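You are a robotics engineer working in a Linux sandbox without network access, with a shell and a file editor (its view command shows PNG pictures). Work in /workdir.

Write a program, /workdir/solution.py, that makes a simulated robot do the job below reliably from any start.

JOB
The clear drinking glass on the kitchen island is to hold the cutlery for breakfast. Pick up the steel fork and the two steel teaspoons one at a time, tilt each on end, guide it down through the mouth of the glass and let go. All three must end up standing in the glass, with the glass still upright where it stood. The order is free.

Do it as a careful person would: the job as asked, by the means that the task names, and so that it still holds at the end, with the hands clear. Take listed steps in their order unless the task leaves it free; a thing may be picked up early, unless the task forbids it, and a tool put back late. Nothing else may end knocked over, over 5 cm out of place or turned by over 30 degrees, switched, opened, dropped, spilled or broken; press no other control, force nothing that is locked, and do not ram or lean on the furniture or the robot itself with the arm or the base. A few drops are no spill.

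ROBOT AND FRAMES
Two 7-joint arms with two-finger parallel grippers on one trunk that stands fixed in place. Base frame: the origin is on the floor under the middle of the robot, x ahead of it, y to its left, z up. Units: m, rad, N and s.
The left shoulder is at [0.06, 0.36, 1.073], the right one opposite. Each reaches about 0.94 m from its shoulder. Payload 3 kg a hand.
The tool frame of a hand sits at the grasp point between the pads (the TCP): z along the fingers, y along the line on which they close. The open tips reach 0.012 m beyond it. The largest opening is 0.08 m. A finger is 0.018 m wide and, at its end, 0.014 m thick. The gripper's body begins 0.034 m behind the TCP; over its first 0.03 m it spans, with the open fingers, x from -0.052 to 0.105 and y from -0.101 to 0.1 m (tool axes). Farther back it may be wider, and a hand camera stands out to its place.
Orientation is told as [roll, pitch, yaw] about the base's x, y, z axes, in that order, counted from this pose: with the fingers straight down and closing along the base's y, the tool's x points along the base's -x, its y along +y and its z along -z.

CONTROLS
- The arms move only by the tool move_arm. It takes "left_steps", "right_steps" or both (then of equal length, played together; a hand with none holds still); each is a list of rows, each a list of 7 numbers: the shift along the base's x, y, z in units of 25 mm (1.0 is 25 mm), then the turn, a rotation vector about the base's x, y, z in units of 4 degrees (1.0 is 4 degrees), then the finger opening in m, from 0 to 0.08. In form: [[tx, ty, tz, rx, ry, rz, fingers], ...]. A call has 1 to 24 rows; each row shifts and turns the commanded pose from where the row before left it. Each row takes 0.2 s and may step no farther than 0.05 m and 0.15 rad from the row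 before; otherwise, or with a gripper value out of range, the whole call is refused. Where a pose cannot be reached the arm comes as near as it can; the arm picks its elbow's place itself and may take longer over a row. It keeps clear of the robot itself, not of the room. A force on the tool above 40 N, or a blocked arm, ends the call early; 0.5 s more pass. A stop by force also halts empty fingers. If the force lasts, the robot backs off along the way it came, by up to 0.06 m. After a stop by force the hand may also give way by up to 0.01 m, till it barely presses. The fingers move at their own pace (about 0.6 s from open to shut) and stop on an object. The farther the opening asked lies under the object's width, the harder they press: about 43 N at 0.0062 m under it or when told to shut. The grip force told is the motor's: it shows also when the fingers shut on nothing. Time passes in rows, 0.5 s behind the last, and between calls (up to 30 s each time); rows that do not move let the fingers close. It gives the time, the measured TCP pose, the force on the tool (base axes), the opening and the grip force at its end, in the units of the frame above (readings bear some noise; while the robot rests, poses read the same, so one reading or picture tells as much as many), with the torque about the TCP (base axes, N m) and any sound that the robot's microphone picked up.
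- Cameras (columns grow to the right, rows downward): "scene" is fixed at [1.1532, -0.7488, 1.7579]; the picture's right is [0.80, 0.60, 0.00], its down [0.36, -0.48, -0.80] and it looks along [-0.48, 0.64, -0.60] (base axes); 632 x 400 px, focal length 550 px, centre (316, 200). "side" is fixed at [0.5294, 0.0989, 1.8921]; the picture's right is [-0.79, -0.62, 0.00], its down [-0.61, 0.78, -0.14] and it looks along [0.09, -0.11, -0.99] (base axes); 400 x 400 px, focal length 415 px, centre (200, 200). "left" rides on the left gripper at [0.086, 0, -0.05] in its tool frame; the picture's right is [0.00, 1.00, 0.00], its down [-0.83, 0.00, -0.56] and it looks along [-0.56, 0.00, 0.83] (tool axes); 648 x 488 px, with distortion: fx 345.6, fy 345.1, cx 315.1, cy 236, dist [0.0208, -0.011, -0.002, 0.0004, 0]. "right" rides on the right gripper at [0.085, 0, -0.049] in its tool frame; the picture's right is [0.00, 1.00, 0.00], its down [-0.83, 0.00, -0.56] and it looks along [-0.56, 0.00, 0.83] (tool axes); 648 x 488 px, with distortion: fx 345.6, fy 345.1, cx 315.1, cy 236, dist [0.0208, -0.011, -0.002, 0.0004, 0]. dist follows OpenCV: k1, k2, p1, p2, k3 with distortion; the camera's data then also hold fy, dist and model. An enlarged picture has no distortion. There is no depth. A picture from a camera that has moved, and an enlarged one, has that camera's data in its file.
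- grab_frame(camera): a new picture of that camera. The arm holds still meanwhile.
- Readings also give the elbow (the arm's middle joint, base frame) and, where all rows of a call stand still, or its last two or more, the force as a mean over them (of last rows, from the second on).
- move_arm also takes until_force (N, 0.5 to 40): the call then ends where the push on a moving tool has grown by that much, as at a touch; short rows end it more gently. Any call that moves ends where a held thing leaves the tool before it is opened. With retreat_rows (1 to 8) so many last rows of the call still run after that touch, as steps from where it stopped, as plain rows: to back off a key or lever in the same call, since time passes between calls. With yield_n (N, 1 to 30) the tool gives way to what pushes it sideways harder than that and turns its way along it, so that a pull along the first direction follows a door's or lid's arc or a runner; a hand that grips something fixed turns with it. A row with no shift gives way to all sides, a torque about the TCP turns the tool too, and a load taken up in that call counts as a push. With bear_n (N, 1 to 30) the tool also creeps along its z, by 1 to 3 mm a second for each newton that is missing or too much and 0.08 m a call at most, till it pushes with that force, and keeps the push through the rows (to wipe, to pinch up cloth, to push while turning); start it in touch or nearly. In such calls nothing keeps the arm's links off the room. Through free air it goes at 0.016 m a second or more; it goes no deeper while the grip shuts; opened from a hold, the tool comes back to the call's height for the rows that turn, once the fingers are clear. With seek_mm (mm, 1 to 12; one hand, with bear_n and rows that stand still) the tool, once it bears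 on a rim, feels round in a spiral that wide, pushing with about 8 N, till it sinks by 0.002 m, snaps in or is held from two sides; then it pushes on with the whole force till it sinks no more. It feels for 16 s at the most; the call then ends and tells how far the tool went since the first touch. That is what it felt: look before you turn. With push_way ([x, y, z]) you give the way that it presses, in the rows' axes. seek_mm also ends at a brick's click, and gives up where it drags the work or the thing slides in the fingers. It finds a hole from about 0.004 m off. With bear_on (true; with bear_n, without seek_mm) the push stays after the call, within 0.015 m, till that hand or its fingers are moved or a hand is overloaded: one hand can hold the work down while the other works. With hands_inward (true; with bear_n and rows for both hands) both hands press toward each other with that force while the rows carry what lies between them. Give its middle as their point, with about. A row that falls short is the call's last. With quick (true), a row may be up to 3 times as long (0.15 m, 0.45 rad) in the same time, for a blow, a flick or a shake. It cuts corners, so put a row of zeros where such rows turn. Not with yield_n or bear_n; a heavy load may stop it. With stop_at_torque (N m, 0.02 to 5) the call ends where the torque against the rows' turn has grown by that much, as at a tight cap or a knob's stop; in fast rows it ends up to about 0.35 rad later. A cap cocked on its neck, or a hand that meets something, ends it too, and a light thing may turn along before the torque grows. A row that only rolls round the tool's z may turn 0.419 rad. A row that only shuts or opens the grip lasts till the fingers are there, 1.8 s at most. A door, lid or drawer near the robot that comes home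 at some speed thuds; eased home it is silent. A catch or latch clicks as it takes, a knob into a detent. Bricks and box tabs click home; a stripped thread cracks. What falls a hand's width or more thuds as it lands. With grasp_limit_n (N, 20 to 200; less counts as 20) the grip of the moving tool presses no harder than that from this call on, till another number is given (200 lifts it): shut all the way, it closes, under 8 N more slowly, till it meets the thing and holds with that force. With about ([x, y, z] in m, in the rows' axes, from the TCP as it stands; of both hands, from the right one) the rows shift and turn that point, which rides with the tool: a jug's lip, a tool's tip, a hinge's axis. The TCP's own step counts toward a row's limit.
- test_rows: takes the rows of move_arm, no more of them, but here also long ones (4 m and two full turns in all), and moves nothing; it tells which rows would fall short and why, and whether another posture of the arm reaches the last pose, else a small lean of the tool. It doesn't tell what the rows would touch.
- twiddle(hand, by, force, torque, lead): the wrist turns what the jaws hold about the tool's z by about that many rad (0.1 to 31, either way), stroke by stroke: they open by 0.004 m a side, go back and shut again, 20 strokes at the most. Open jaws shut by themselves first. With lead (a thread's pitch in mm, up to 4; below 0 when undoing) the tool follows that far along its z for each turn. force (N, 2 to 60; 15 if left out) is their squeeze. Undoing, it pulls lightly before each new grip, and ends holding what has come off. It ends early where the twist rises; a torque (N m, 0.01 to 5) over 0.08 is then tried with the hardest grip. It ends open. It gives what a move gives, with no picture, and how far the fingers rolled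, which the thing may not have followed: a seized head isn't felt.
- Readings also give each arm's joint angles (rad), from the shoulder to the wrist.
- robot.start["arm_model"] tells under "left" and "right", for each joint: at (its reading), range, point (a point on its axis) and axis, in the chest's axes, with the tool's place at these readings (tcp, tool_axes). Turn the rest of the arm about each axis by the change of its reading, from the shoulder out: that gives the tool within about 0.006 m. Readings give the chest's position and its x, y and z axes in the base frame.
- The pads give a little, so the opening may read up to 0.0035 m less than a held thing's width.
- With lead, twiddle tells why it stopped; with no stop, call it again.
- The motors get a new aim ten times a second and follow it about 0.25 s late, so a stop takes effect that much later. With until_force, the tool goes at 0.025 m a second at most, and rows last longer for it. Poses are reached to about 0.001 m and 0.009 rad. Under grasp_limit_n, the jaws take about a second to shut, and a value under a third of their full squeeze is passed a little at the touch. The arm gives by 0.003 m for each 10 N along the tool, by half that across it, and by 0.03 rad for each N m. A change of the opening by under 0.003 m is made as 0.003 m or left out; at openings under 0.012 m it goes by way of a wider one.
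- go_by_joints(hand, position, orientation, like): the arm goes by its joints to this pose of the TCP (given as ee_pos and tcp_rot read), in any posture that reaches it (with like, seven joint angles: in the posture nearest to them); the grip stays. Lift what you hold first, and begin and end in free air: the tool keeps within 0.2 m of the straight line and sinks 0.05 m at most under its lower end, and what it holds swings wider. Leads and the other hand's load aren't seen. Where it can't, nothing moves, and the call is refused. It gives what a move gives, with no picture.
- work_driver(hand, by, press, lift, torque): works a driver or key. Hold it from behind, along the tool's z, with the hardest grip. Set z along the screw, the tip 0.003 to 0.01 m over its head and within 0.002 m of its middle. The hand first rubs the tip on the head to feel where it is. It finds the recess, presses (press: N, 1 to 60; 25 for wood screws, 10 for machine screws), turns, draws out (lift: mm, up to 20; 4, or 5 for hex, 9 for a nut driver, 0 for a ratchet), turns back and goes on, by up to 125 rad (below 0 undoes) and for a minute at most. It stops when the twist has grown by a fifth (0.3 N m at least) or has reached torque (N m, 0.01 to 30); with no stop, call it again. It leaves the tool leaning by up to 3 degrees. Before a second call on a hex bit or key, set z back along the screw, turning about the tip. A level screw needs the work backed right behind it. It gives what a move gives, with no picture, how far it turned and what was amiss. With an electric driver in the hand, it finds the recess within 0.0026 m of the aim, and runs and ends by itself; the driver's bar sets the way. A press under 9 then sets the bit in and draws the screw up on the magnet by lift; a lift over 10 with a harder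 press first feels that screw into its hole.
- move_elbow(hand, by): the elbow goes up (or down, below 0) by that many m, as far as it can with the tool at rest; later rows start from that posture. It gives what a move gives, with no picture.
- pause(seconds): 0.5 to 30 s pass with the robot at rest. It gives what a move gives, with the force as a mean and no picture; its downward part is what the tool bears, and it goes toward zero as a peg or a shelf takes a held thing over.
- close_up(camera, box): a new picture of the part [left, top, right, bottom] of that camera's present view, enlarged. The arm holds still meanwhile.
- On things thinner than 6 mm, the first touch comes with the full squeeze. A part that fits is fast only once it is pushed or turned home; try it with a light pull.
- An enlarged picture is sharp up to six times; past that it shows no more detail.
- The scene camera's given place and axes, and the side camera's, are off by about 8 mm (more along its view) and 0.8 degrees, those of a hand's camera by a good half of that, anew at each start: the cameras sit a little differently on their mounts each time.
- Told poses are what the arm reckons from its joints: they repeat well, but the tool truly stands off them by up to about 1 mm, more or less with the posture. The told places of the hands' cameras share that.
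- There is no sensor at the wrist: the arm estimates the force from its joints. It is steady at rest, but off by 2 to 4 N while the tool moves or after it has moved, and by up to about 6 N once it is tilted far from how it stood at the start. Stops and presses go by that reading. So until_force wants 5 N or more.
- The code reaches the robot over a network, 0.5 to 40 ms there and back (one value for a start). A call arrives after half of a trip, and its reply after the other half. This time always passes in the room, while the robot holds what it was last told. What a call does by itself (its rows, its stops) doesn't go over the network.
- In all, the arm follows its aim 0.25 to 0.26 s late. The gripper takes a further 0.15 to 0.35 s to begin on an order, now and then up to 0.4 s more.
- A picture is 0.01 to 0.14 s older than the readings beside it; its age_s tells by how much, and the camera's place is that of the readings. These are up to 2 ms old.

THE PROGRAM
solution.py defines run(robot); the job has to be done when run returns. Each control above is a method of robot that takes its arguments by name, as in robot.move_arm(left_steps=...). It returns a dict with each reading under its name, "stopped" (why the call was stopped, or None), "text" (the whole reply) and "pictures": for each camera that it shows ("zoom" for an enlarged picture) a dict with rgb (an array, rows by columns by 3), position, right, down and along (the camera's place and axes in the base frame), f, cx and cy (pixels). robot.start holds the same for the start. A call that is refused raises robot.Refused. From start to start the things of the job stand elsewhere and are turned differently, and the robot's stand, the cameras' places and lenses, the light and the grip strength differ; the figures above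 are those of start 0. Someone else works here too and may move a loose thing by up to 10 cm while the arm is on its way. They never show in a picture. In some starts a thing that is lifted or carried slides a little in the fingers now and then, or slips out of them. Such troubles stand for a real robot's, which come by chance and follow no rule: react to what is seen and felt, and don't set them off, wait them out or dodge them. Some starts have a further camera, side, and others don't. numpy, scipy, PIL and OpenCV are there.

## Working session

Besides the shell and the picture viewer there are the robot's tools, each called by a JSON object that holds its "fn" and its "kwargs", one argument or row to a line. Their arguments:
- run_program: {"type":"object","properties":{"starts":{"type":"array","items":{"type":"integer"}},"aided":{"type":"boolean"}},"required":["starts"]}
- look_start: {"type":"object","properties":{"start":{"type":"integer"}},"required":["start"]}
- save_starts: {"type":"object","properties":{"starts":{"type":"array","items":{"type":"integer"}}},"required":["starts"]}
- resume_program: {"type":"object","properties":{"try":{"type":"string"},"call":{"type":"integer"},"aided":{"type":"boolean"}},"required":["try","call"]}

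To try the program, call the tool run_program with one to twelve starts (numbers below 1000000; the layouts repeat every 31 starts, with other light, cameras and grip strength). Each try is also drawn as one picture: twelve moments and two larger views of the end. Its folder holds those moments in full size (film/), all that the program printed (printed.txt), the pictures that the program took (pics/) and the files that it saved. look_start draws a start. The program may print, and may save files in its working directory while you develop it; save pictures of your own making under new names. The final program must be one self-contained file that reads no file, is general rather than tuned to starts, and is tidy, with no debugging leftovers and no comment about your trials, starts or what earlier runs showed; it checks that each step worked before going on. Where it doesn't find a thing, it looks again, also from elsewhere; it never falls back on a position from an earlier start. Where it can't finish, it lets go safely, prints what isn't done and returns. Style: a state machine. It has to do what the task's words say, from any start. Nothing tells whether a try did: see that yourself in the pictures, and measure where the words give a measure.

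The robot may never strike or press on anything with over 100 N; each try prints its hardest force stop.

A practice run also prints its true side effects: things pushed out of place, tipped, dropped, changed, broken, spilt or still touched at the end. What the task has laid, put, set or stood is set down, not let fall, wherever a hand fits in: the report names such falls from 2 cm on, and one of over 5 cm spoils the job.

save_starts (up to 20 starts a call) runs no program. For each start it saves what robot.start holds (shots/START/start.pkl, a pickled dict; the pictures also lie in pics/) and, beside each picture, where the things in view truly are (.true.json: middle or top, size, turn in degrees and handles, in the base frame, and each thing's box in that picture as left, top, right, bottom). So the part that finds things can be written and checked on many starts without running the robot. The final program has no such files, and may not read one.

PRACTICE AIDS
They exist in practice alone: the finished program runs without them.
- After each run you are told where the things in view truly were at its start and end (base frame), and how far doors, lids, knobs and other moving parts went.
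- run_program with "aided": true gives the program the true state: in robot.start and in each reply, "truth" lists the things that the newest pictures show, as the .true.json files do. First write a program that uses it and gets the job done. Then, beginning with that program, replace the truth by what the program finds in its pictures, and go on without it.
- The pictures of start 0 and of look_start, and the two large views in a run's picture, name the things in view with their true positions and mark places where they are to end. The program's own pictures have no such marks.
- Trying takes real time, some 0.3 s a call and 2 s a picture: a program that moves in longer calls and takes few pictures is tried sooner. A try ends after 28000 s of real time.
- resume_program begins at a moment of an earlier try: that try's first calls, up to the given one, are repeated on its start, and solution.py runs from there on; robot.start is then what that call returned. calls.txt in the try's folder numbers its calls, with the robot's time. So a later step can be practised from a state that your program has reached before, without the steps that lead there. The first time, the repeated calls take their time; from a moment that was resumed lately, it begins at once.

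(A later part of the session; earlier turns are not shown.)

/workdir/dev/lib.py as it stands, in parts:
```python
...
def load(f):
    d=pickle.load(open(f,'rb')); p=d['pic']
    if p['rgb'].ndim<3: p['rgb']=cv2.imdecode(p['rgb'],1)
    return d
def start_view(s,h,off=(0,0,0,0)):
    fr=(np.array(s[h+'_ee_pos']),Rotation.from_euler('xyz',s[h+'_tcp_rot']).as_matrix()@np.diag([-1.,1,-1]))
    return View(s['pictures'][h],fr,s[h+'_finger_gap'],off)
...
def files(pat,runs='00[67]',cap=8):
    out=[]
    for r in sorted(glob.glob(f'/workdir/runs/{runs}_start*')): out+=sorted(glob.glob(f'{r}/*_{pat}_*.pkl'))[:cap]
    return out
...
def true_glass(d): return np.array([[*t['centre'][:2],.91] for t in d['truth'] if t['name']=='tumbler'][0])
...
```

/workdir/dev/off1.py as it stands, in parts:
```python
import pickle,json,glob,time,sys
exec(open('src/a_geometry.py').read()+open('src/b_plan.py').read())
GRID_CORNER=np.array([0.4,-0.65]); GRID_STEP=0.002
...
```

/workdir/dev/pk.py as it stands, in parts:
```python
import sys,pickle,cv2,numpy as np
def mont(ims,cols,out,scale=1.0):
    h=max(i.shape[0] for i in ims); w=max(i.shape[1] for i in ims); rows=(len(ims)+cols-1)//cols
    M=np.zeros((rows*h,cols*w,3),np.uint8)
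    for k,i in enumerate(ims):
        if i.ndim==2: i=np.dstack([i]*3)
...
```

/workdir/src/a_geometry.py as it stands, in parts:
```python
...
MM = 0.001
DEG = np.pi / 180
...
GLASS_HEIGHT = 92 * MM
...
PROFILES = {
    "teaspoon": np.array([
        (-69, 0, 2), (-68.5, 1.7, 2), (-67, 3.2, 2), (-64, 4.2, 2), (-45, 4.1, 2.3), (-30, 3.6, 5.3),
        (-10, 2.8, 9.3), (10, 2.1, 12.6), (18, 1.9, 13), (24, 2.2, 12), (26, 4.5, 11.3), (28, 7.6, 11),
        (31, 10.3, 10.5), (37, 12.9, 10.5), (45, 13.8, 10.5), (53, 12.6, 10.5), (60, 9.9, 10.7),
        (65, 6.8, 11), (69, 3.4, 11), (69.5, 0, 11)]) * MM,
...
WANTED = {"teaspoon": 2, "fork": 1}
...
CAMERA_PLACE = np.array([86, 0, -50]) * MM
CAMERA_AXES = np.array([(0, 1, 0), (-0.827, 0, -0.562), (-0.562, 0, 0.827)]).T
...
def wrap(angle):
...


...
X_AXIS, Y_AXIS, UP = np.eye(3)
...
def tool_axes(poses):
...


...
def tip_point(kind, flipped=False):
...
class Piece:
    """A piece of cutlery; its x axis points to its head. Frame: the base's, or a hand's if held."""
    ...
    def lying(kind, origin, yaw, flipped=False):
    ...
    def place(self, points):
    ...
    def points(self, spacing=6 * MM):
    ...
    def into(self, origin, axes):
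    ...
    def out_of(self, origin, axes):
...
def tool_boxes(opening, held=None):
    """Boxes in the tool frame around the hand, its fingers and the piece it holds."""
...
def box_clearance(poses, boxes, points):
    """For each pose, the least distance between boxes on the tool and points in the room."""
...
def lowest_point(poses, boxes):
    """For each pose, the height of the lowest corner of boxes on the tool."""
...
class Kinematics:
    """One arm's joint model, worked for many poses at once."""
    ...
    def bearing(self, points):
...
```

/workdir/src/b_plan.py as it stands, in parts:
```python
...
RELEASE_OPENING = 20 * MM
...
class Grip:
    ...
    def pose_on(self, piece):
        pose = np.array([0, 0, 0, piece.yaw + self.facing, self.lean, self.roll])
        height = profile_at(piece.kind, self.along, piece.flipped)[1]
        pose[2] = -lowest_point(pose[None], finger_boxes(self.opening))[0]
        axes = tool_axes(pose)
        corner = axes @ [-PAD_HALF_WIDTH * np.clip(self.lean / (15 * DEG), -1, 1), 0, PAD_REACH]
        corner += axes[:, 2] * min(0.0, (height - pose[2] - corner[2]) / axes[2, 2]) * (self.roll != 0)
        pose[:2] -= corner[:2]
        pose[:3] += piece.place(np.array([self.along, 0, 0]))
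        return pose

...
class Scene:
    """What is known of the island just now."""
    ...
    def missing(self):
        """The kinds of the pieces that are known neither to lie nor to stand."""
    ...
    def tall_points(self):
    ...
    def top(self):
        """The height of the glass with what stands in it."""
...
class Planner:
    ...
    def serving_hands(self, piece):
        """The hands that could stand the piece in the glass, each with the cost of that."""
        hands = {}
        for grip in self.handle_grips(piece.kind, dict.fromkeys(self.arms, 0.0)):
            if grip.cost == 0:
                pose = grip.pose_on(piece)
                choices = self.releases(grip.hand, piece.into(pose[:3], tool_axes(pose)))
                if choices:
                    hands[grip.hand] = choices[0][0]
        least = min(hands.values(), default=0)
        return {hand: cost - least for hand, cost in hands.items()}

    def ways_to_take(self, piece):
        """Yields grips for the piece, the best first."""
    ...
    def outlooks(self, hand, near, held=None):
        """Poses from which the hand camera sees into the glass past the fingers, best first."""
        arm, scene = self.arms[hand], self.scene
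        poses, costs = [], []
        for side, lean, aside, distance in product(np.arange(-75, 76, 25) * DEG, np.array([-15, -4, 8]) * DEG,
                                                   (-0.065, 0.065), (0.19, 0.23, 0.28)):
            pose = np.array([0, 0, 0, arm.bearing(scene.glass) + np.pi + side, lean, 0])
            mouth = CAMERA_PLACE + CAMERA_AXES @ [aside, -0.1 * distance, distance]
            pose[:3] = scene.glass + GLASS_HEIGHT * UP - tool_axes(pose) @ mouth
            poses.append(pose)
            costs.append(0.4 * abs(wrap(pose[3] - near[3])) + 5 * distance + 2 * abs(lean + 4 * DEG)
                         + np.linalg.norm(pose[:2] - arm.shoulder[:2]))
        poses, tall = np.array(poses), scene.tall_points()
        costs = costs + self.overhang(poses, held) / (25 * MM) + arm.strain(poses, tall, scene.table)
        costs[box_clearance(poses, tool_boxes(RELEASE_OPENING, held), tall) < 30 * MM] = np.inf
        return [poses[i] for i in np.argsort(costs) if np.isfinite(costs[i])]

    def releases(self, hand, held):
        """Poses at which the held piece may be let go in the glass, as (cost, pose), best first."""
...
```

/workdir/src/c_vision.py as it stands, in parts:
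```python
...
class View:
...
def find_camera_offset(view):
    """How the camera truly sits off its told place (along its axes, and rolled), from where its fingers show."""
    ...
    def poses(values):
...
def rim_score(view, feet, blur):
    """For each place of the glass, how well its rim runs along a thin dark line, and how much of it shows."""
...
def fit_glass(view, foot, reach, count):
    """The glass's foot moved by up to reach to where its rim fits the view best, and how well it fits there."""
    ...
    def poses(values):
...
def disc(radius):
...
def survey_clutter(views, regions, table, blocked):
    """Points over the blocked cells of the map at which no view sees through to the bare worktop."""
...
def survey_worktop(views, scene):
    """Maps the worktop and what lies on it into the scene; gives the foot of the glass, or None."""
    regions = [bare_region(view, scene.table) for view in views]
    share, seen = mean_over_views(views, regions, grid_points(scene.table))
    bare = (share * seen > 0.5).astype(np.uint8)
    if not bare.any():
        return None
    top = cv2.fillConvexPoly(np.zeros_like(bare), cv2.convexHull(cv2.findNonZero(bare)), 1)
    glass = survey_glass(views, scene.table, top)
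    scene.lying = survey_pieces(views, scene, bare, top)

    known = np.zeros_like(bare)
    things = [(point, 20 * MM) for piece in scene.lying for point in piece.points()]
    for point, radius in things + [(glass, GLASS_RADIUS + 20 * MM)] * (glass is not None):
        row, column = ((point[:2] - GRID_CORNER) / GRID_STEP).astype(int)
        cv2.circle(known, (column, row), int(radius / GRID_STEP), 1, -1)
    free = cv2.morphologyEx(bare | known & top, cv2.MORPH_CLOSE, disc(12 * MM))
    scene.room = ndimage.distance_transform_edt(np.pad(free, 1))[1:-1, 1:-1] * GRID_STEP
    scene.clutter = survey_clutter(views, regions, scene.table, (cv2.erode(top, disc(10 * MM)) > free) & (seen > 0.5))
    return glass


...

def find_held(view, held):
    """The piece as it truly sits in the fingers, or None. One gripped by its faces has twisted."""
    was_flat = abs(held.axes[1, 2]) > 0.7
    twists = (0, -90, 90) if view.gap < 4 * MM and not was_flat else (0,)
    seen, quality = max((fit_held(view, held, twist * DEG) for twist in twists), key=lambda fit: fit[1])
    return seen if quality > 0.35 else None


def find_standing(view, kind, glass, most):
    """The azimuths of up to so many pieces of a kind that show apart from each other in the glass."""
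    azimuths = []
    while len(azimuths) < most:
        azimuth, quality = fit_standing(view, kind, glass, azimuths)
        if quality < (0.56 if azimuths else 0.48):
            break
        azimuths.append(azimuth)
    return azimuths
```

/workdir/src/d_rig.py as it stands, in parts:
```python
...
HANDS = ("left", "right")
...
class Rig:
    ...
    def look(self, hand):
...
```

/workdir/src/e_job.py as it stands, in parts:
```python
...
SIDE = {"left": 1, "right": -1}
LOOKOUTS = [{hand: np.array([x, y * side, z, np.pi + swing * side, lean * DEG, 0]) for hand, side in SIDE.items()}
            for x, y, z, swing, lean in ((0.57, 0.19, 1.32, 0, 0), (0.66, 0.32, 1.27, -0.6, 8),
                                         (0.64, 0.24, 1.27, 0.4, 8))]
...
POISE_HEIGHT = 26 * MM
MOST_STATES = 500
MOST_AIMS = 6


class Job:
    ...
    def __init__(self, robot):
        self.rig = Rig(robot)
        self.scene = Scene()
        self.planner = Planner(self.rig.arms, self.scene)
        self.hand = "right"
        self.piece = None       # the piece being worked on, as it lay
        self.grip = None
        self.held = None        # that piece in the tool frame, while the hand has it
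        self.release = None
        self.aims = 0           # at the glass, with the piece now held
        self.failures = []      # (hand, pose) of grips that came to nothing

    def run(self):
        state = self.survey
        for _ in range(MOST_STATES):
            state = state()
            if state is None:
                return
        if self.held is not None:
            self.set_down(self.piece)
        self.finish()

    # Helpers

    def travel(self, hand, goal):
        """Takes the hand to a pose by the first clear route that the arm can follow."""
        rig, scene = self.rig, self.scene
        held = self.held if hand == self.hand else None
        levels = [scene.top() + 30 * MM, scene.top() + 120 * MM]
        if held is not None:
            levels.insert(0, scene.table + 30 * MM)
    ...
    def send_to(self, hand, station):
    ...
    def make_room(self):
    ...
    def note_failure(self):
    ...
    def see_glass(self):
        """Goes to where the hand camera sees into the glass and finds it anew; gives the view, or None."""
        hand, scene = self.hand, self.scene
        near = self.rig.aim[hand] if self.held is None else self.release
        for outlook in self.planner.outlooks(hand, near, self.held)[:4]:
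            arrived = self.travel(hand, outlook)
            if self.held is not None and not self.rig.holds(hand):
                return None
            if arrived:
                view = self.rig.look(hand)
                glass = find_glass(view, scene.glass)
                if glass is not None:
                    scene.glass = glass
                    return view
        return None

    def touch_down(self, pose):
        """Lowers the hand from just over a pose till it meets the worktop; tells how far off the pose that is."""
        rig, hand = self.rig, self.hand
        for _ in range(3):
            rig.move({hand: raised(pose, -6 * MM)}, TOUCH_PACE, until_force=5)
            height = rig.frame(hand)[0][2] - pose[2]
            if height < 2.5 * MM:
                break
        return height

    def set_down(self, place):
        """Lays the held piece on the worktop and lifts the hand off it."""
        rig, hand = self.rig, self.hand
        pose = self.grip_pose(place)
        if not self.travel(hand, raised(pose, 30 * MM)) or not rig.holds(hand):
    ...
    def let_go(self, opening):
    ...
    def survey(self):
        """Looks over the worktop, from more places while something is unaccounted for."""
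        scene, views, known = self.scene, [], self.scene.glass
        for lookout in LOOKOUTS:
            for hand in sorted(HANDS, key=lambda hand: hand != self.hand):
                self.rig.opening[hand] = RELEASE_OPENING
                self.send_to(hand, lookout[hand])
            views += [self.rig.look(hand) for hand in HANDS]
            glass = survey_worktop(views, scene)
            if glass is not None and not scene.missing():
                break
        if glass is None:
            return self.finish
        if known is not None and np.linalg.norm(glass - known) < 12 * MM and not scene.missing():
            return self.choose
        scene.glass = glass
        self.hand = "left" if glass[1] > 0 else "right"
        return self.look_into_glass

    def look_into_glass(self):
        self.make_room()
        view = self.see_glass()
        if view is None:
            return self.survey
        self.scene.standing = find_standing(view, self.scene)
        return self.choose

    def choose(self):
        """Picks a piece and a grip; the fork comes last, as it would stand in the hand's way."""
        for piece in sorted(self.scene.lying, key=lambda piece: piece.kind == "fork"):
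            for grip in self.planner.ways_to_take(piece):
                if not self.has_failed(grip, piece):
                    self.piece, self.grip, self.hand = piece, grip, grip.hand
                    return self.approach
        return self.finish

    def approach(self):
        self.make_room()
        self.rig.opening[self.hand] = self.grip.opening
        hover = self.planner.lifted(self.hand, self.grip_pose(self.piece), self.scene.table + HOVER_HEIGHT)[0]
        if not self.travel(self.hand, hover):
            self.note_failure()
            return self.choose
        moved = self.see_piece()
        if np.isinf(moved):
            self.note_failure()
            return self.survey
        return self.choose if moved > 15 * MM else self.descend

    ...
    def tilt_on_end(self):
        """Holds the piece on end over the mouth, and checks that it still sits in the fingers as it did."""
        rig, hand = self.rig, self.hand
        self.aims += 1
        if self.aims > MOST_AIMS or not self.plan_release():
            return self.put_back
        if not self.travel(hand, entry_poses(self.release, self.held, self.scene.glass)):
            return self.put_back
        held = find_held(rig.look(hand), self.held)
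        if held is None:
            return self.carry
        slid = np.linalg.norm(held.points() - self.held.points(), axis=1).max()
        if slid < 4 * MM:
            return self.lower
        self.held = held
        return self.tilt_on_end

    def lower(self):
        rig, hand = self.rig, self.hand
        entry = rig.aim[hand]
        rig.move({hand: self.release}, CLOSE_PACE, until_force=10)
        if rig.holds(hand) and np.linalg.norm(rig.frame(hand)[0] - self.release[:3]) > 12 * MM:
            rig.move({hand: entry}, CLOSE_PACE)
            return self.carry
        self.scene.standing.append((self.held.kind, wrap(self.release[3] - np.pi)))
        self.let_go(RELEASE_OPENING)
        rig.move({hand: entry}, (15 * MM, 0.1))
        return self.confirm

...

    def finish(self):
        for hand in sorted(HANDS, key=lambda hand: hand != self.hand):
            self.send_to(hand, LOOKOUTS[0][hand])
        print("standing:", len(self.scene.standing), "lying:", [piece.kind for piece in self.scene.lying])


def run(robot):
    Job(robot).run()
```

View /workdir/v/a.png

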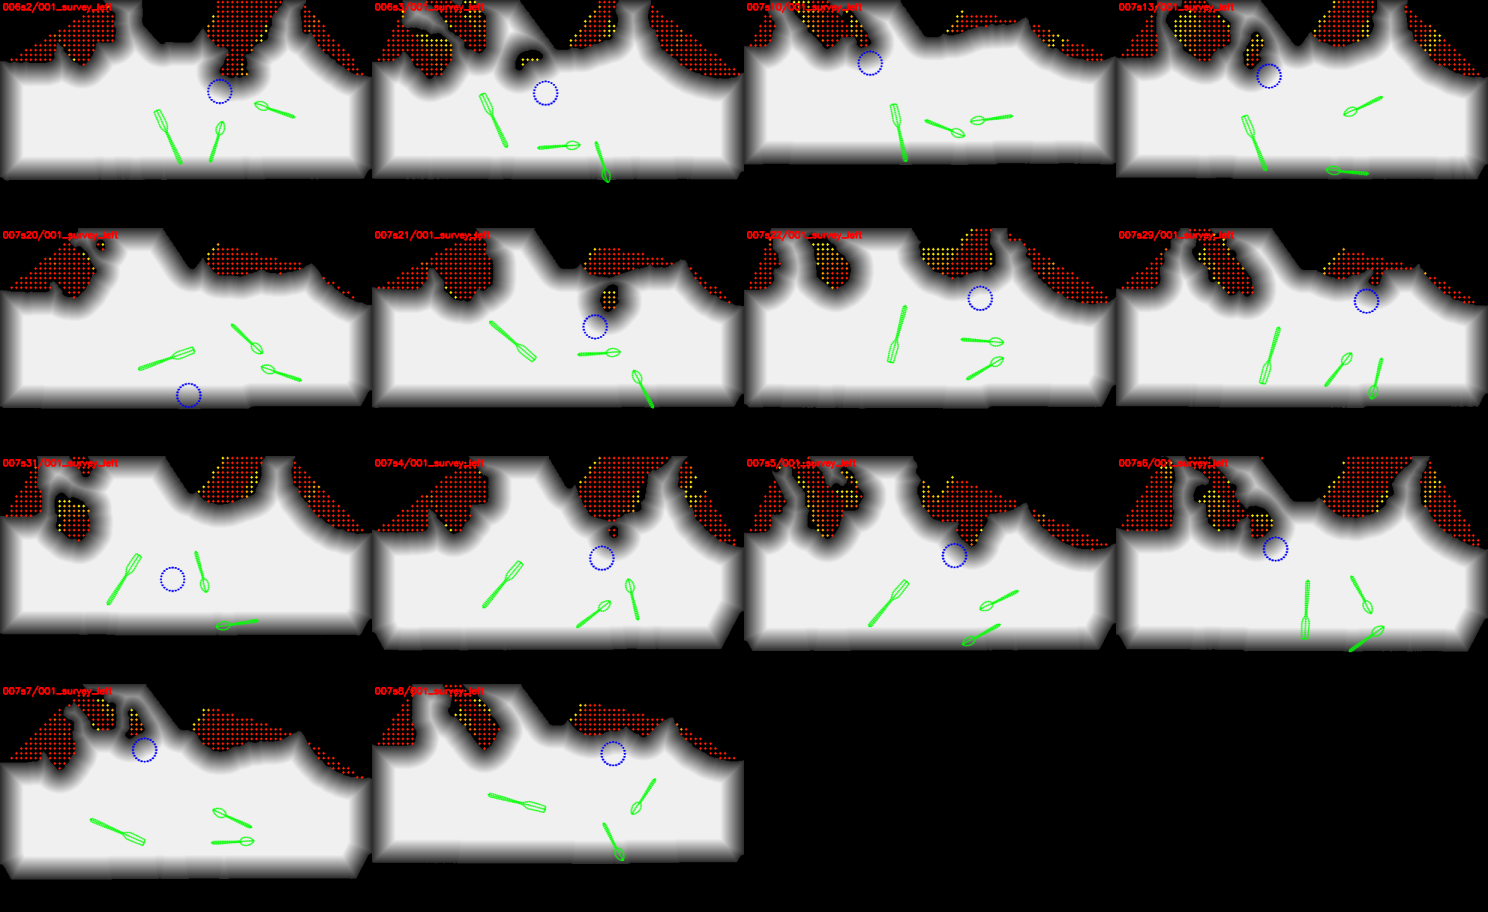

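```bash
cd /workdir; python - <<'E'
s=open('src/c_vision.py').read()
s=s.replace('''    scene.clutter = survey_clutter(views, regions, scene.table, (cv2.erode(top, disc(10 * MM)) > free) & (seen > 0.5))
''','''    border = cv2.erode(top, disc(10 * MM)) & cv2.dilate(free, disc(24 * MM))
    scene.clutter = survey_clutter(views, regions, scene.table, (border > free) & (seen > 0.5))
''')
open('src/c_vision.py','w').write(s)
s=open('src/b_plan.py').read()
i=s.index("        for side, lean, aside, distance in product"); j=s.index("        poses, tall = np.array(poses), scene.tall_points()")
s=s[:i]+'''        for side, lean, aside, distance, above in product(
                np.arange(-75, 76, 25) * DEG, np.array([-28, -16, -4, 8]) * DEG, (-0.065, 0.065),
                (0.19, 0.23, 0.28), (0.1, 0.3)):
            pose = np.array([0, 0, 0, arm.bearing(scene.glass) + np.pi + side, lean, 0])
            mouth = CAMERA_PLACE + CAMERA_AXES @ [aside, -above * distance, distance]
            pose[:3] = scene.glass + GLASS_HEIGHT * UP - tool_axes(pose) @ mouth
            poses.append(pose)
            costs.append(0.4 * abs(wrap(pose[3] - near[3])) + 5 * distance + 2 * abs(lean + 4 * DEG) + above
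                         + np.linalg.norm(pose[:2] - arm.shoulder[:2]))
'''+s[j:]
s=s.replace('''                choices = self.releases(grip.hand, piece.into(pose[:3], tool_axes(pose)))
                if choices:
''','''                held = piece.into(pose[:3], tool_axes(pose))
                choices = self.releases(grip.hand, held)
                if choices and self.outlooks(grip.hand, choices[0][1], held):
''')
open('src/b_plan.py','w').write(s)
E
cat dev/off1.py; python -c "
import json;print(json.load(open('shots/7/pics/'+sorted(__import__('os').listdir('shots/7/pics'))[2])) if 0 else sorted(__import__('os').listdir('shots/7/pics')))"
```

```text
import pickle,json,glob,time,sys
exec(open('src/a_geometry.py').read()+open('src/b_plan.py').read())
GRID_CORNER=np.array([0.4,-0.65]); GRID_STEP=0.002
def truth(s):
    th={}
    for f in glob.glob(f'shots/{s}/pics/*.true.json'):
        for t in json.load(open(f))['things']: th[(t['name'],tuple(t['centre']))]=t
    return list(th.values())
if __name__=='__main__':
  for s in map(int,sys.argv[1:]):
    d=pickle.load(open(f'shots/{s}/start.pkl','rb'))
    arms={h:Kinematics(d['arm_model'][h],np.array(d['chest position']),np.array(d['chest axes'])) for h in ('left','right')}
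    sc=Scene(); T=truth(s)
    sc.glass=np.array([[*t['centre'][:2],.91] for t in T if t['name']=='tumbler'][0])
    sc.lying=[Piece.lying(t['name'],[*t['centre'][:2],.91],t['yaw']*DEG) for t in T if t['name'] in PROFILES]
    sc.lying.sort(key=lambda p:p.kind,reverse=True)
    edge=min(min(p.points()[:,0].min() for p in sc.lying)-0.01,0.6)
    X=GRID_CORNER[0]+GRID_STEP*np.arange(400); sc.room=np.tile(np.clip(X-edge,0,1)[:,None],(1,650))
    pl=Planner(arms,sc); print('start',s,'glass',sc.glass[:2])
    for p in list(sc.lying):
        t=time.time(); hands=pl.serving_hands(p); g=next(pl.ways_to_take(p),None)
        if g is None: print('   NONE',p.kind,p.origin,hands); continue
        msg=f'   {p.kind[:5]} {np.round(p.origin[:2],2)} {p.yaw/DEG:.0f} { {k:round(float(v),1) for k,v in hands.items()} } {g.hand} s={g.along*1000:.0f} f={g.facing/DEG:.0f} l={g.lean/DEG:.0f} r={g.roll/DEG:.0f} c={g.cost:.2f}'
        if g.target:
            sc.lying[[i for i,q in enumerate(sc.lying) if q is p][0]]=p=g.target; g=next(pl.ways_to_take(p)); msg+=f' -> {np.round(p.origin[:2],2)} {p.yaw/DEG:.0f} {g.hand} {"AGAIN" if g.target else ""} c={g.cost:.2f}'
        pose=g.pose_on(p); held=p.into(pose[:3],tool_axes(pose)); sc.lying=[q for q in sc.lying if q is not p]
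        c,r=pl.releases(g.hand,held)[0]; tip=held.out_of(r[:3],tool_axes(r)).place(tip_point(p.kind))-sc.glass
        print(msg,f'| rel c={c:.2f} az={wrap(r[3]-np.pi)/DEG:.0f} lean={(r[4]-upright_lean(held))/DEG:.0f} tip={np.hypot(*tip[:2])*1000:.0f},{tip[2]*1000-12:.0f} t={time.time()-t:.1f}')
        sc.standing.append((p.kind,r[3]-np.pi))
['000_left.json', '000_left.png', '000_left.true.json', '000_right.json', '000_right.png', '000_right.true.json', '000_scene.json', '000_scene.png', '000_scene.true.json', '000_side.json', '000_side.png', '000_side.true.json']
```

```bash
cd /workdir; cat > dev/off1.py <<'E'
from lib import *
import json
def truth(s):
    th={}
    for f in glob.glob(f'/workdir/shots/{s}/pics/*.true.json'):
        for t in json.load(open(f))['things']: th[(t['name'],tuple(t['centre']))]=t
    return list(th.values())
for s in range(*map(int,sys.argv[1:])):
    d=pickle.load(open(f'/workdir/shots/{s}/start.pkl','rb')); t0=time.time()
    arms={h:Kinematics(d['arm_model'][h],np.array(d['chest position']),np.array(d['chest axes'])) for h in ('left','right')}
    sc=Scene(); T=truth(s); vs=[start_view(d,h,find_camera_offset(start_view(d,h))) for h in ('left','right')]
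    g=survey_worktop(vs,sc); seen=sc.lying
    sc.glass=np.array([[*t['centre'][:2],.91] for t in T if t['name']=='tumbler'][0])
    sc.lying=[Piece.lying(t['name'],[*t['centre'][:2],.91],t['yaw']*DEG) for t in T if t['name'] in PROFILES]
    e=[min([np.linalg.norm((p.points()-q.points())[:,:2],axis=1).max() for q in seen if q.kind==p.kind],default=.099) for p in sc.lying]
    sc.lying.sort(key=lambda p:p.kind,reverse=True)
    pl=Planner(arms,sc); msg=f"{s} g{sc.glass[:2].round(2)} e={'-' if g is None else round(np.linalg.norm(g-sc.glass)*1e3)} p{np.round(np.array(e)*1e3).astype(int)} n{len(seen)} "
    msg+=str([len(pl.outlooks(h,np.r_[0,0,0,np.pi,0,0])) for h in arms])
    for p in list(sc.lying):
        g=next(pl.ways_to_take(p),None)
        if g is None: msg+=f' NONE {p.kind} {p.origin} {pl.serving_hands(p)}'; continue
        msg+=f' | {g.hand[0]} {g.cost:.1f}'
        if g.target:
            sc.lying[[i for i,q in enumerate(sc.lying) if q is p][0]]=p=g.target; g=next(pl.ways_to_take(p)); msg+=f'>{g.hand[0]}{" AGAIN" if g.target else ""}'
        pose=g.pose_on(p); held=p.into(pose[:3],tool_axes(pose)); sc.lying=[q for q in sc.lying if q is not p]
        c,r=pl.releases(g.hand,held)[0]; tip=held.out_of(r[:3],tool_axes(r)).place(tip_point(p.kind))-sc.glass
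        msg+=f' r{c:.1f} z{tip[2]*1000-12:.0f} o{len(pl.outlooks(g.hand,r,held))}'
        sc.standing.append((p.kind,r[3]-np.pi))
    print(msg,f't{time.time()-t0:.0f}',flush=True)
E
cd dev; export OMP_NUM_THREADS=1 OPENBLAS_NUM_THREADS=1; (python off1.py 0 16 > /tmp/o1 2>&1 &  python off1.py 16 32 > /tmp/o2 2>&1; wait); cat /tmp/o1 /tmp/o2
```

```text
0 g[0.77 0.04] e=3 p[4 2 2] n3 [170, 130] | r 3.1>r r-0.2 z3 o130 | r 0.0 r1.2 z16 o130 | l 1.4 r3.0 z33 o170 t20
1 g[ 0.9  -0.04] e=3 p[3 5 2] n3 [20, 36] | r 0.5>r r0.2 z3 o36 | r 0.1 r1.3 z16 o36 | r 1.0 r2.6 z27 o36 t19
2 g[ 0.88 -0.12] e=- p[6 3 2] n3 [10, 72] | r 0.1 r-0.2 z3 o72 | r 0.0 r1.2 z16 o72 | r 0.0 r2.6 z27 o72 t14
3 g[0.87 0.04] e=6 p[2 5 3] n3 [60, 36] | l 0.2 r-0.1 z3 o60 | r 1.6 r2.6 z17 o36 | l 0.0 r2.8 z33 o60 t14
4 g[ 0.84 -0.15] e=- p[3 3 4] n3 [20, 136] | r 0.5 r-0.2 z3 o136 | r 0.0 r1.3 z16 o136 | l 0.5>r r2.6 z33 o136 t20
5 g[ 0.85 -0.09] e=5 p[2 2 2] n3 [34, 96] | r 0.5>r r-0.2 z3 o96 | r 0.0 r1.2 z16 o96 | r 0.4 r2.6 z27 o96 t19
6 g[0.87 0.09] e=2 p[3 7 4] n3 [70, 20] | r 0.6>l r-0.2 z3 o70 | l 0.3 r1.2 z16 o70 | l 0.4>l r2.6 z27 o70 t29
7 g[0.96 0.14] e=8 p[7 5 3] n3 [20, 0] | r 2.3>l r0.5 z3 o20 | l 0.4 r1.5 z12 o20 | l 0.0 r2.7 z27 o20 t17
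8 g[ 0.95 -0.18] e=- p[7 2 2] n3 [0, 33] | r 0.5>r r0.3 z3 o33 | r 0.2 r1.3 z12 o33 | l 1.1>r r2.6 z27 o33 t21
9 g[0.9  0.04] e=7 p[5 2 3] n3 [42, 20] | r 0.9 r0.5 z3 o20 | r 0.0 r1.4 z12 o20 | l 0.6 r3.3 z28 o42 t14
10 g[0.97 0.2 ] e=4 p[3 5 3] n3 [20, 0] | r 1.7>l r0.5 z3 o20 | l 0.7 r1.4 z12 o20 | l 0.0 r2.7 z27 o20 t16
11 g[0.74 0.01] e=5 p[7 7 4] n3 [192, 182] | r 0.9>r r-0.2 z3 o182 | r 0.1 r1.3 z16 o182 | l 1.5 r3.1 z33 o192 t18
12 g[0.75 0.05] e=3 p[2 1 5] n3 [196, 136] | r 0.0 r-0.2 z3 o136 | r 0.2 r1.3 z16 o136 | l 1.0>l r3.1 z33 o196 t20
13 g[0.93 0.11] e=4 p[5 2 2] n3 [36, 2] | r 1.3>l r0.2 z3 o36 | r 0.7>l r1.3 z16 o36 | l 0.0 r2.6 z27 o36 t22
14 g[0.69 0.03] e=2 p[2 2 1] n3 [242, 214] | r 1.2>r r-0.2 z3 o214 | r 0.0 r1.3 z16 o214 | l 0.5 r3.2 z33 o239 t18
15 g[ 0.9  -0.18] e=6 p[2 6 2] n3 [0, 66] | r 1.0 r-0.2 z3 o66 | r 1.0 r1.2 z16 o66 | r 0.0 r2.6 z27 o66 t14
16 g[0.76 0.04] e=3 p[3 3 3] n3 [192, 136] | r 0.2 r-0.2 z3 o136 | r 0.0 r1.3 z16 o136 | r 0.0 r2.6 z33 o136 t14
17 g[ 0.83 -0.17] e=3 p[2 4 4] n3 [18, 160] | r 1.4 r-0.2 z3 o160 | r 0.0 r1.3 z16 o160 | r 0.2 r2.6 z33 o160 t14
18 g[ 0.9  -0.06] e=- p[2 9 6] n3 [16, 44] | r 0.0 r0.1 z3 o44 | r 0.0 r1.3 z16 o44 | r 0.0 r2.6 z27 o44 t14
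19 g[0.69 0.07] e=3 p[4 6 3] n3 [266, 192] | r 1.4>r r-0.2 z3 o192 | r 0.0 r1.3 z16 o192 | l 3.9>l r3.3 z33 o262 t24
20 g[ 0.62 -0.01] e=7 p[11  3  1] n3 [296, 310] | r 0.9>r r-0.1 z3 o310 | r 0.0 r1.3 z16 o310 | l 1.5 r3.7 z33 o289 t18
21 g[ 0.85 -0.13] e=- p[6 3 2] n3 [20, 106] | r 2.7>r r-0.2 z3 o106 | r 1.0 r1.2 z16 o106 | l 1.1>r r2.6 z27 o106 t24
22 g[ 0.95 -0.17] e=5 p[7 6 4] n3 [0, 30] | r 1.9>r r0.3 z3 o30 | r 0.0 r1.3 z12 o30 | l 1.3>r r2.6 z27 o30 t20
23 g[ 0.95 -0.11] e=- p[6 6 4] n3 [0, 24] | r 0.9>r r0.4 z3 o24 | r 0.3>r r1.4 z12 o24 | l 1.3>r r2.7 z27 o24 t22
24 g[ 0.94 -0.14] e=- p[4 4 7] n3 [0, 34] | r 0.6>r r0.3 z3 o34 | r 0.0 r1.3 z12 o34 | r 0.2 r2.6 z27 o34 t19
25 g[0.85 0.04] e=4 p[4 5 6] n3 [70, 48] | l 0.0 r-0.2 z3 o70 | r 1.0 r2.2 z12 o48 | l 0.6>l r2.6 z27 o70 t22
26 g[0.85 0.1 ] e=5 p[5 3 1] n3 [98, 30] | r 0.6 r0.3 z3 o30 | r 0.0 r1.3 z12 o30 | l 0.8 r2.9 z27 o98 t14
27 g[ 0.9  -0.24] e=- p[ 1 10  6] n3 [0, 80] | r 0.2 r-0.2 z3 o80 | r 0.0 r1.2 z16 o80 | r 0.1 r2.6 z27 o80 t14
28 g[ 0.86 -0.06] e=- p[3 4 3] n3 [36, 68] | r 0.0 r-0.2 z3 o68 | r 0.0 r1.2 z16 o68 | l 1.0 r3.5 z33 o36 t15
29 g[ 0.94 -0.21] e=- p[6 6 5] n3 [0, 46] | r 0.0 r0.1 z3 o46 | r 0.4>r r1.3 z16 o46 | l 1.2>r r2.6 z27 o44 t24
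30 g[0.87 0.15] e=5 p[4 6 6] n3 [98, 6] | l 1.0 r-0.2 z3 o98 | l 0.3 r1.2 z16 o98 | l 0.0 r2.6 z27 o98 t14
31 g[0.77 0.04] e=1 p[11  5  4] n3 [170, 129] | r 3.1>r r-0.2 z3 o129 | r 0.0 r1.2 z16 o129 | l 1.4 r3.0 z33 o170 t18
```

```bash
cd /workdir; python - <<'E'
s=open('src/b_plan.py').read()
s=s.replace('''        pose[:3] += piece.place(np.array([self.along, 0, 0]))
''','''        pose[:2] += piece.place(np.array([self.along, 0, height]))[:2]
        pose[2] += piece.origin[2]
''')
s=s.replace('''        costs[box_clearance(poses, tool_boxes(RELEASE_OPENING, held), tall) < 30 * MM] = np.inf
''','''        costs[box_clearance(poses, tool_boxes(RELEASE_OPENING, held), tall) < 30 * MM] = np.inf
        costs[lowest_point(poses, tool_boxes(RELEASE_OPENING)) < scene.top() + 15 * MM] = np.inf
''')
open('src/b_plan.py','w').write(s)

s=open('src/e_job.py').read()
s=s.replace("((0.57, 0.19, 1.32, 0, 0),","((0.57, 0.19, 1.34, 0, -4),")
s=s.replace("MOST_STATES = 500\nMOST_AIMS = 6\n","PATIENCE = 120      # states in a row without one more piece in the glass\nMOST_AIMS = 6\nMOST_BLIND_LOOKS = 3\n")
s=s.replace('''        self.failures = []      # (hand, pose) of grips that came to nothing
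''','''        self.blind_looks = 0    # looks in a row that did not show the glass
        self.failures = []      # (hand, pose) of grips that came to nothing
        self.doubts = set()     # kinds that were let go in the glass but not seen there
''')
i=s.index("        state = self.survey\n"); j=s.index("    # Helpers")
s=s[:i]+'''        state, idle, most_standing = self.survey, 0, 0
        while state is not None:
            idle += 1
            if len(self.scene.standing) > most_standing:
                idle, most_standing = 0, len(self.scene.standing)
            if idle > PATIENCE and state in (self.survey, self.choose):
                state = self.finish
            state = state()

'''+s[j:]
s=s.replace('''    def touch_down(self''','''    def take_stock(self, view):
        """Notes how the pieces stand in the glass. Of two that nest, only the upper one shows."""
        scene, standing = self.scene, []
        for kind, wanted in WANTED.items():
            possible = wanted - sum(piece.kind == kind for piece in scene.lying)
            put_in = [azimuth for other, azimuth in scene.standing if other == kind][:possible]
            seen = find_standing(view, kind, scene.glass, possible, expected=bool(put_in))
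            if seen:
                self.doubts.discard(kind)
            hidden = seen[:1] * (len(put_in) - len(seen)) if seen else put_in
            standing += [(kind, azimuth) for azimuth in seen + hidden]
        scene.standing = standing

    def touch_down(self''')
i=s.index("        if glass is None:\n            return self.finish"); j=s.index("    def choose")
s=s[:i]+'''        if glass is not None:
            if known is not None and np.linalg.norm(glass - known) < 15 * MM:
                return self.look_into_glass if scene.missing() or self.doubts else self.choose
            scene.glass = glass
        return self.finish if scene.glass is None else self.look_into_glass

    def look_into_glass(self):
        """Finds the glass's exact place and what stands in it, with the nearer hand or else the other."""
        for self.hand in sorted(HANDS, key=lambda hand: -SIDE[hand] * self.scene.glass[1]):
            self.make_room()
            view = self.see_glass()
            if view is not None:
                self.blind_looks = 0
                self.take_stock(view)
                return self.choose
        self.blind_looks += 1
        return self.survey if self.blind_looks < MOST_BLIND_LOOKS else self.finish

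'''+s[j:]
s=s.replace('''        if np.isinf(moved):
            self.note_failure()
''','''        if np.isinf(moved):
            self.scene.mirages.append(self.piece)
''')
s=s.replace('''        held = find_held(rig.look(hand), self.held)
        if held is None:
            return self.carry
''','''        view = rig.look(hand)
        held = find_held(view, self.held)
        if held is None or glass_has_gone(view, self.scene.glass):
            return self.carry
''')
s=s.replace('''        self.let_go(RELEASE_OPENING)
        rig.move''','''        self.doubts.add(self.held.kind)
        self.let_go(RELEASE_OPENING)
        rig.move''')
s=s.replace('''            self.scene.standing = find_standing(view, self.scene)
        return self.survey''','''            self.take_stock(view)
        return self.survey''')
i=s.index("    def finish"); j=s.index("def run(robot)")
s=s[:i]+'''    def finish(self):
        """Takes the hands clear and tells what, if anything, is not done."""
        scene = self.scene
        for hand in sorted(HANDS, key=lambda hand: hand != self.hand):
            self.send_to(hand, LOOKOUTS[0][hand])
        faults = (["the glass was not found"] * (scene.glass is None or self.blind_looks > 0)
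                  + [f"a {piece.kind} still lies on the worktop" for piece in scene.lying]
                  + [f"a {kind} was not found" for kind in scene.missing()]
                  + [f"a {kind} was let go in the glass but not seen there" for kind in sorted(self.doubts)])
        print("Not done: " + "; ".join(faults) + "." if faults
              else "Done: the fork and both teaspoons stand in the glass.")


'''+s[j:]
open('src/e_job.py','w').write(s)

s=open('src/c_vision.py').read()
s=s.replace("def find_standing(view, kind, glass, most):","def find_standing(view, kind, glass, most, expected):").replace("(0.56 if azimuths else 0.48)","(0.46 if expected and not azimuths else 0.56)")
s=s.replace('''def find_held(''','''def glass_has_gone(view, foot):
    """Whether the view would show a good part of the rim, and doesn't."""
    _, shown = rim_score(view, foot[None], 2.0)
    return shown[0] > 0.5 and fit_glass(view, foot, 6 * MM, 800)[1] < 0.2


def find_held(''')
open('src/c_vision.py','w').write(s)
E
cat > dev/t_gone.py <<'E'
from lib import *
for f in files('tilt_on_end',cap=6):
    v,d=view(f); g=true_glass(d); sh=rim_score(v,g[None],2.)[1][0]
    if sh>0: print(f"{sh:.2f}:{fit_glass(v,g,.006,800)[1]:.2f}/{fit_glass(v,g+[.0,.04,0],.006,800)[1]:.2f}/{fit_glass(v,g+[.04,.0,0],.006,800)[1]:.2f}",end='  ')
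E
cd dev; python t_gone.py
```

```text
0.63:0.61/0.03/-0.03  0.69:0.54/0.06/-0.09  0.78:0.63/0.06/0.04  0.92:0.59/0.01/0.02  0.86:0.67/0.06/-0.09  0.86:0.75/0.16/-0.06  0.33:0.25/0.00/0.08  0.78:0.74/0.06/-0.03  0.88:0.75/0.08/-0.05  0.23:-0.00/-0.02/-0.09  0.88:0.58/0.03/-0.04  0.82:0.58/0.05/-0.07  0.26:0.10/-0.01/0.03  0.72:0.41/-0.03/-0.02  0.69:0.44/0.06/-0.02  0.11:-0.00/0.04/-0.14  0.86:0.67/0.04/-0.04  0.80:0.69/0.03/-0.05  0.15:-0.00/-0.03/-0.01  0.69:0.53/0.06/-0.06  0.67:0.43/0.13/-0.07  0.88:0.61/0.00/-0.03  0.96:0.57/0.04/0.04  1.00:0.69/0.00/-0.05  0.27:0.11/-0.01/-0.07  0.63:0.56/0.05/-0.02  0.72:0.69/0.17/-0.06  
```

```bash
cd /workdir; sed -i 's/800)\[1\] < 0.2$/800)[1] < 0.25/' src/c_vision.py; cat > build.sh <<'E'
#!/bin/sh
cd /workdir
if [ "$1" = final ]; then cat src/a_geometry.py src/b_plan.py src/c_vision.py src/d_rig.py src/e_job.py > solution.py
else cat src/a_geometry.py src/b_plan.py src/c_vision.py src/d_rig.py src/e_job.py dev/spy.py $2 > solution.py; fi
python -m py_compile solution.py && python -m pyflakes solution.py 2>/dev/null; rm -rf __pycache__
E
chmod +x build.sh; ./build.sh; df -h /workdir | tail -1; du -sh runs
```

```text
/dev/vda        252G  2.8G   79G   4% /
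1.2G	runs
```

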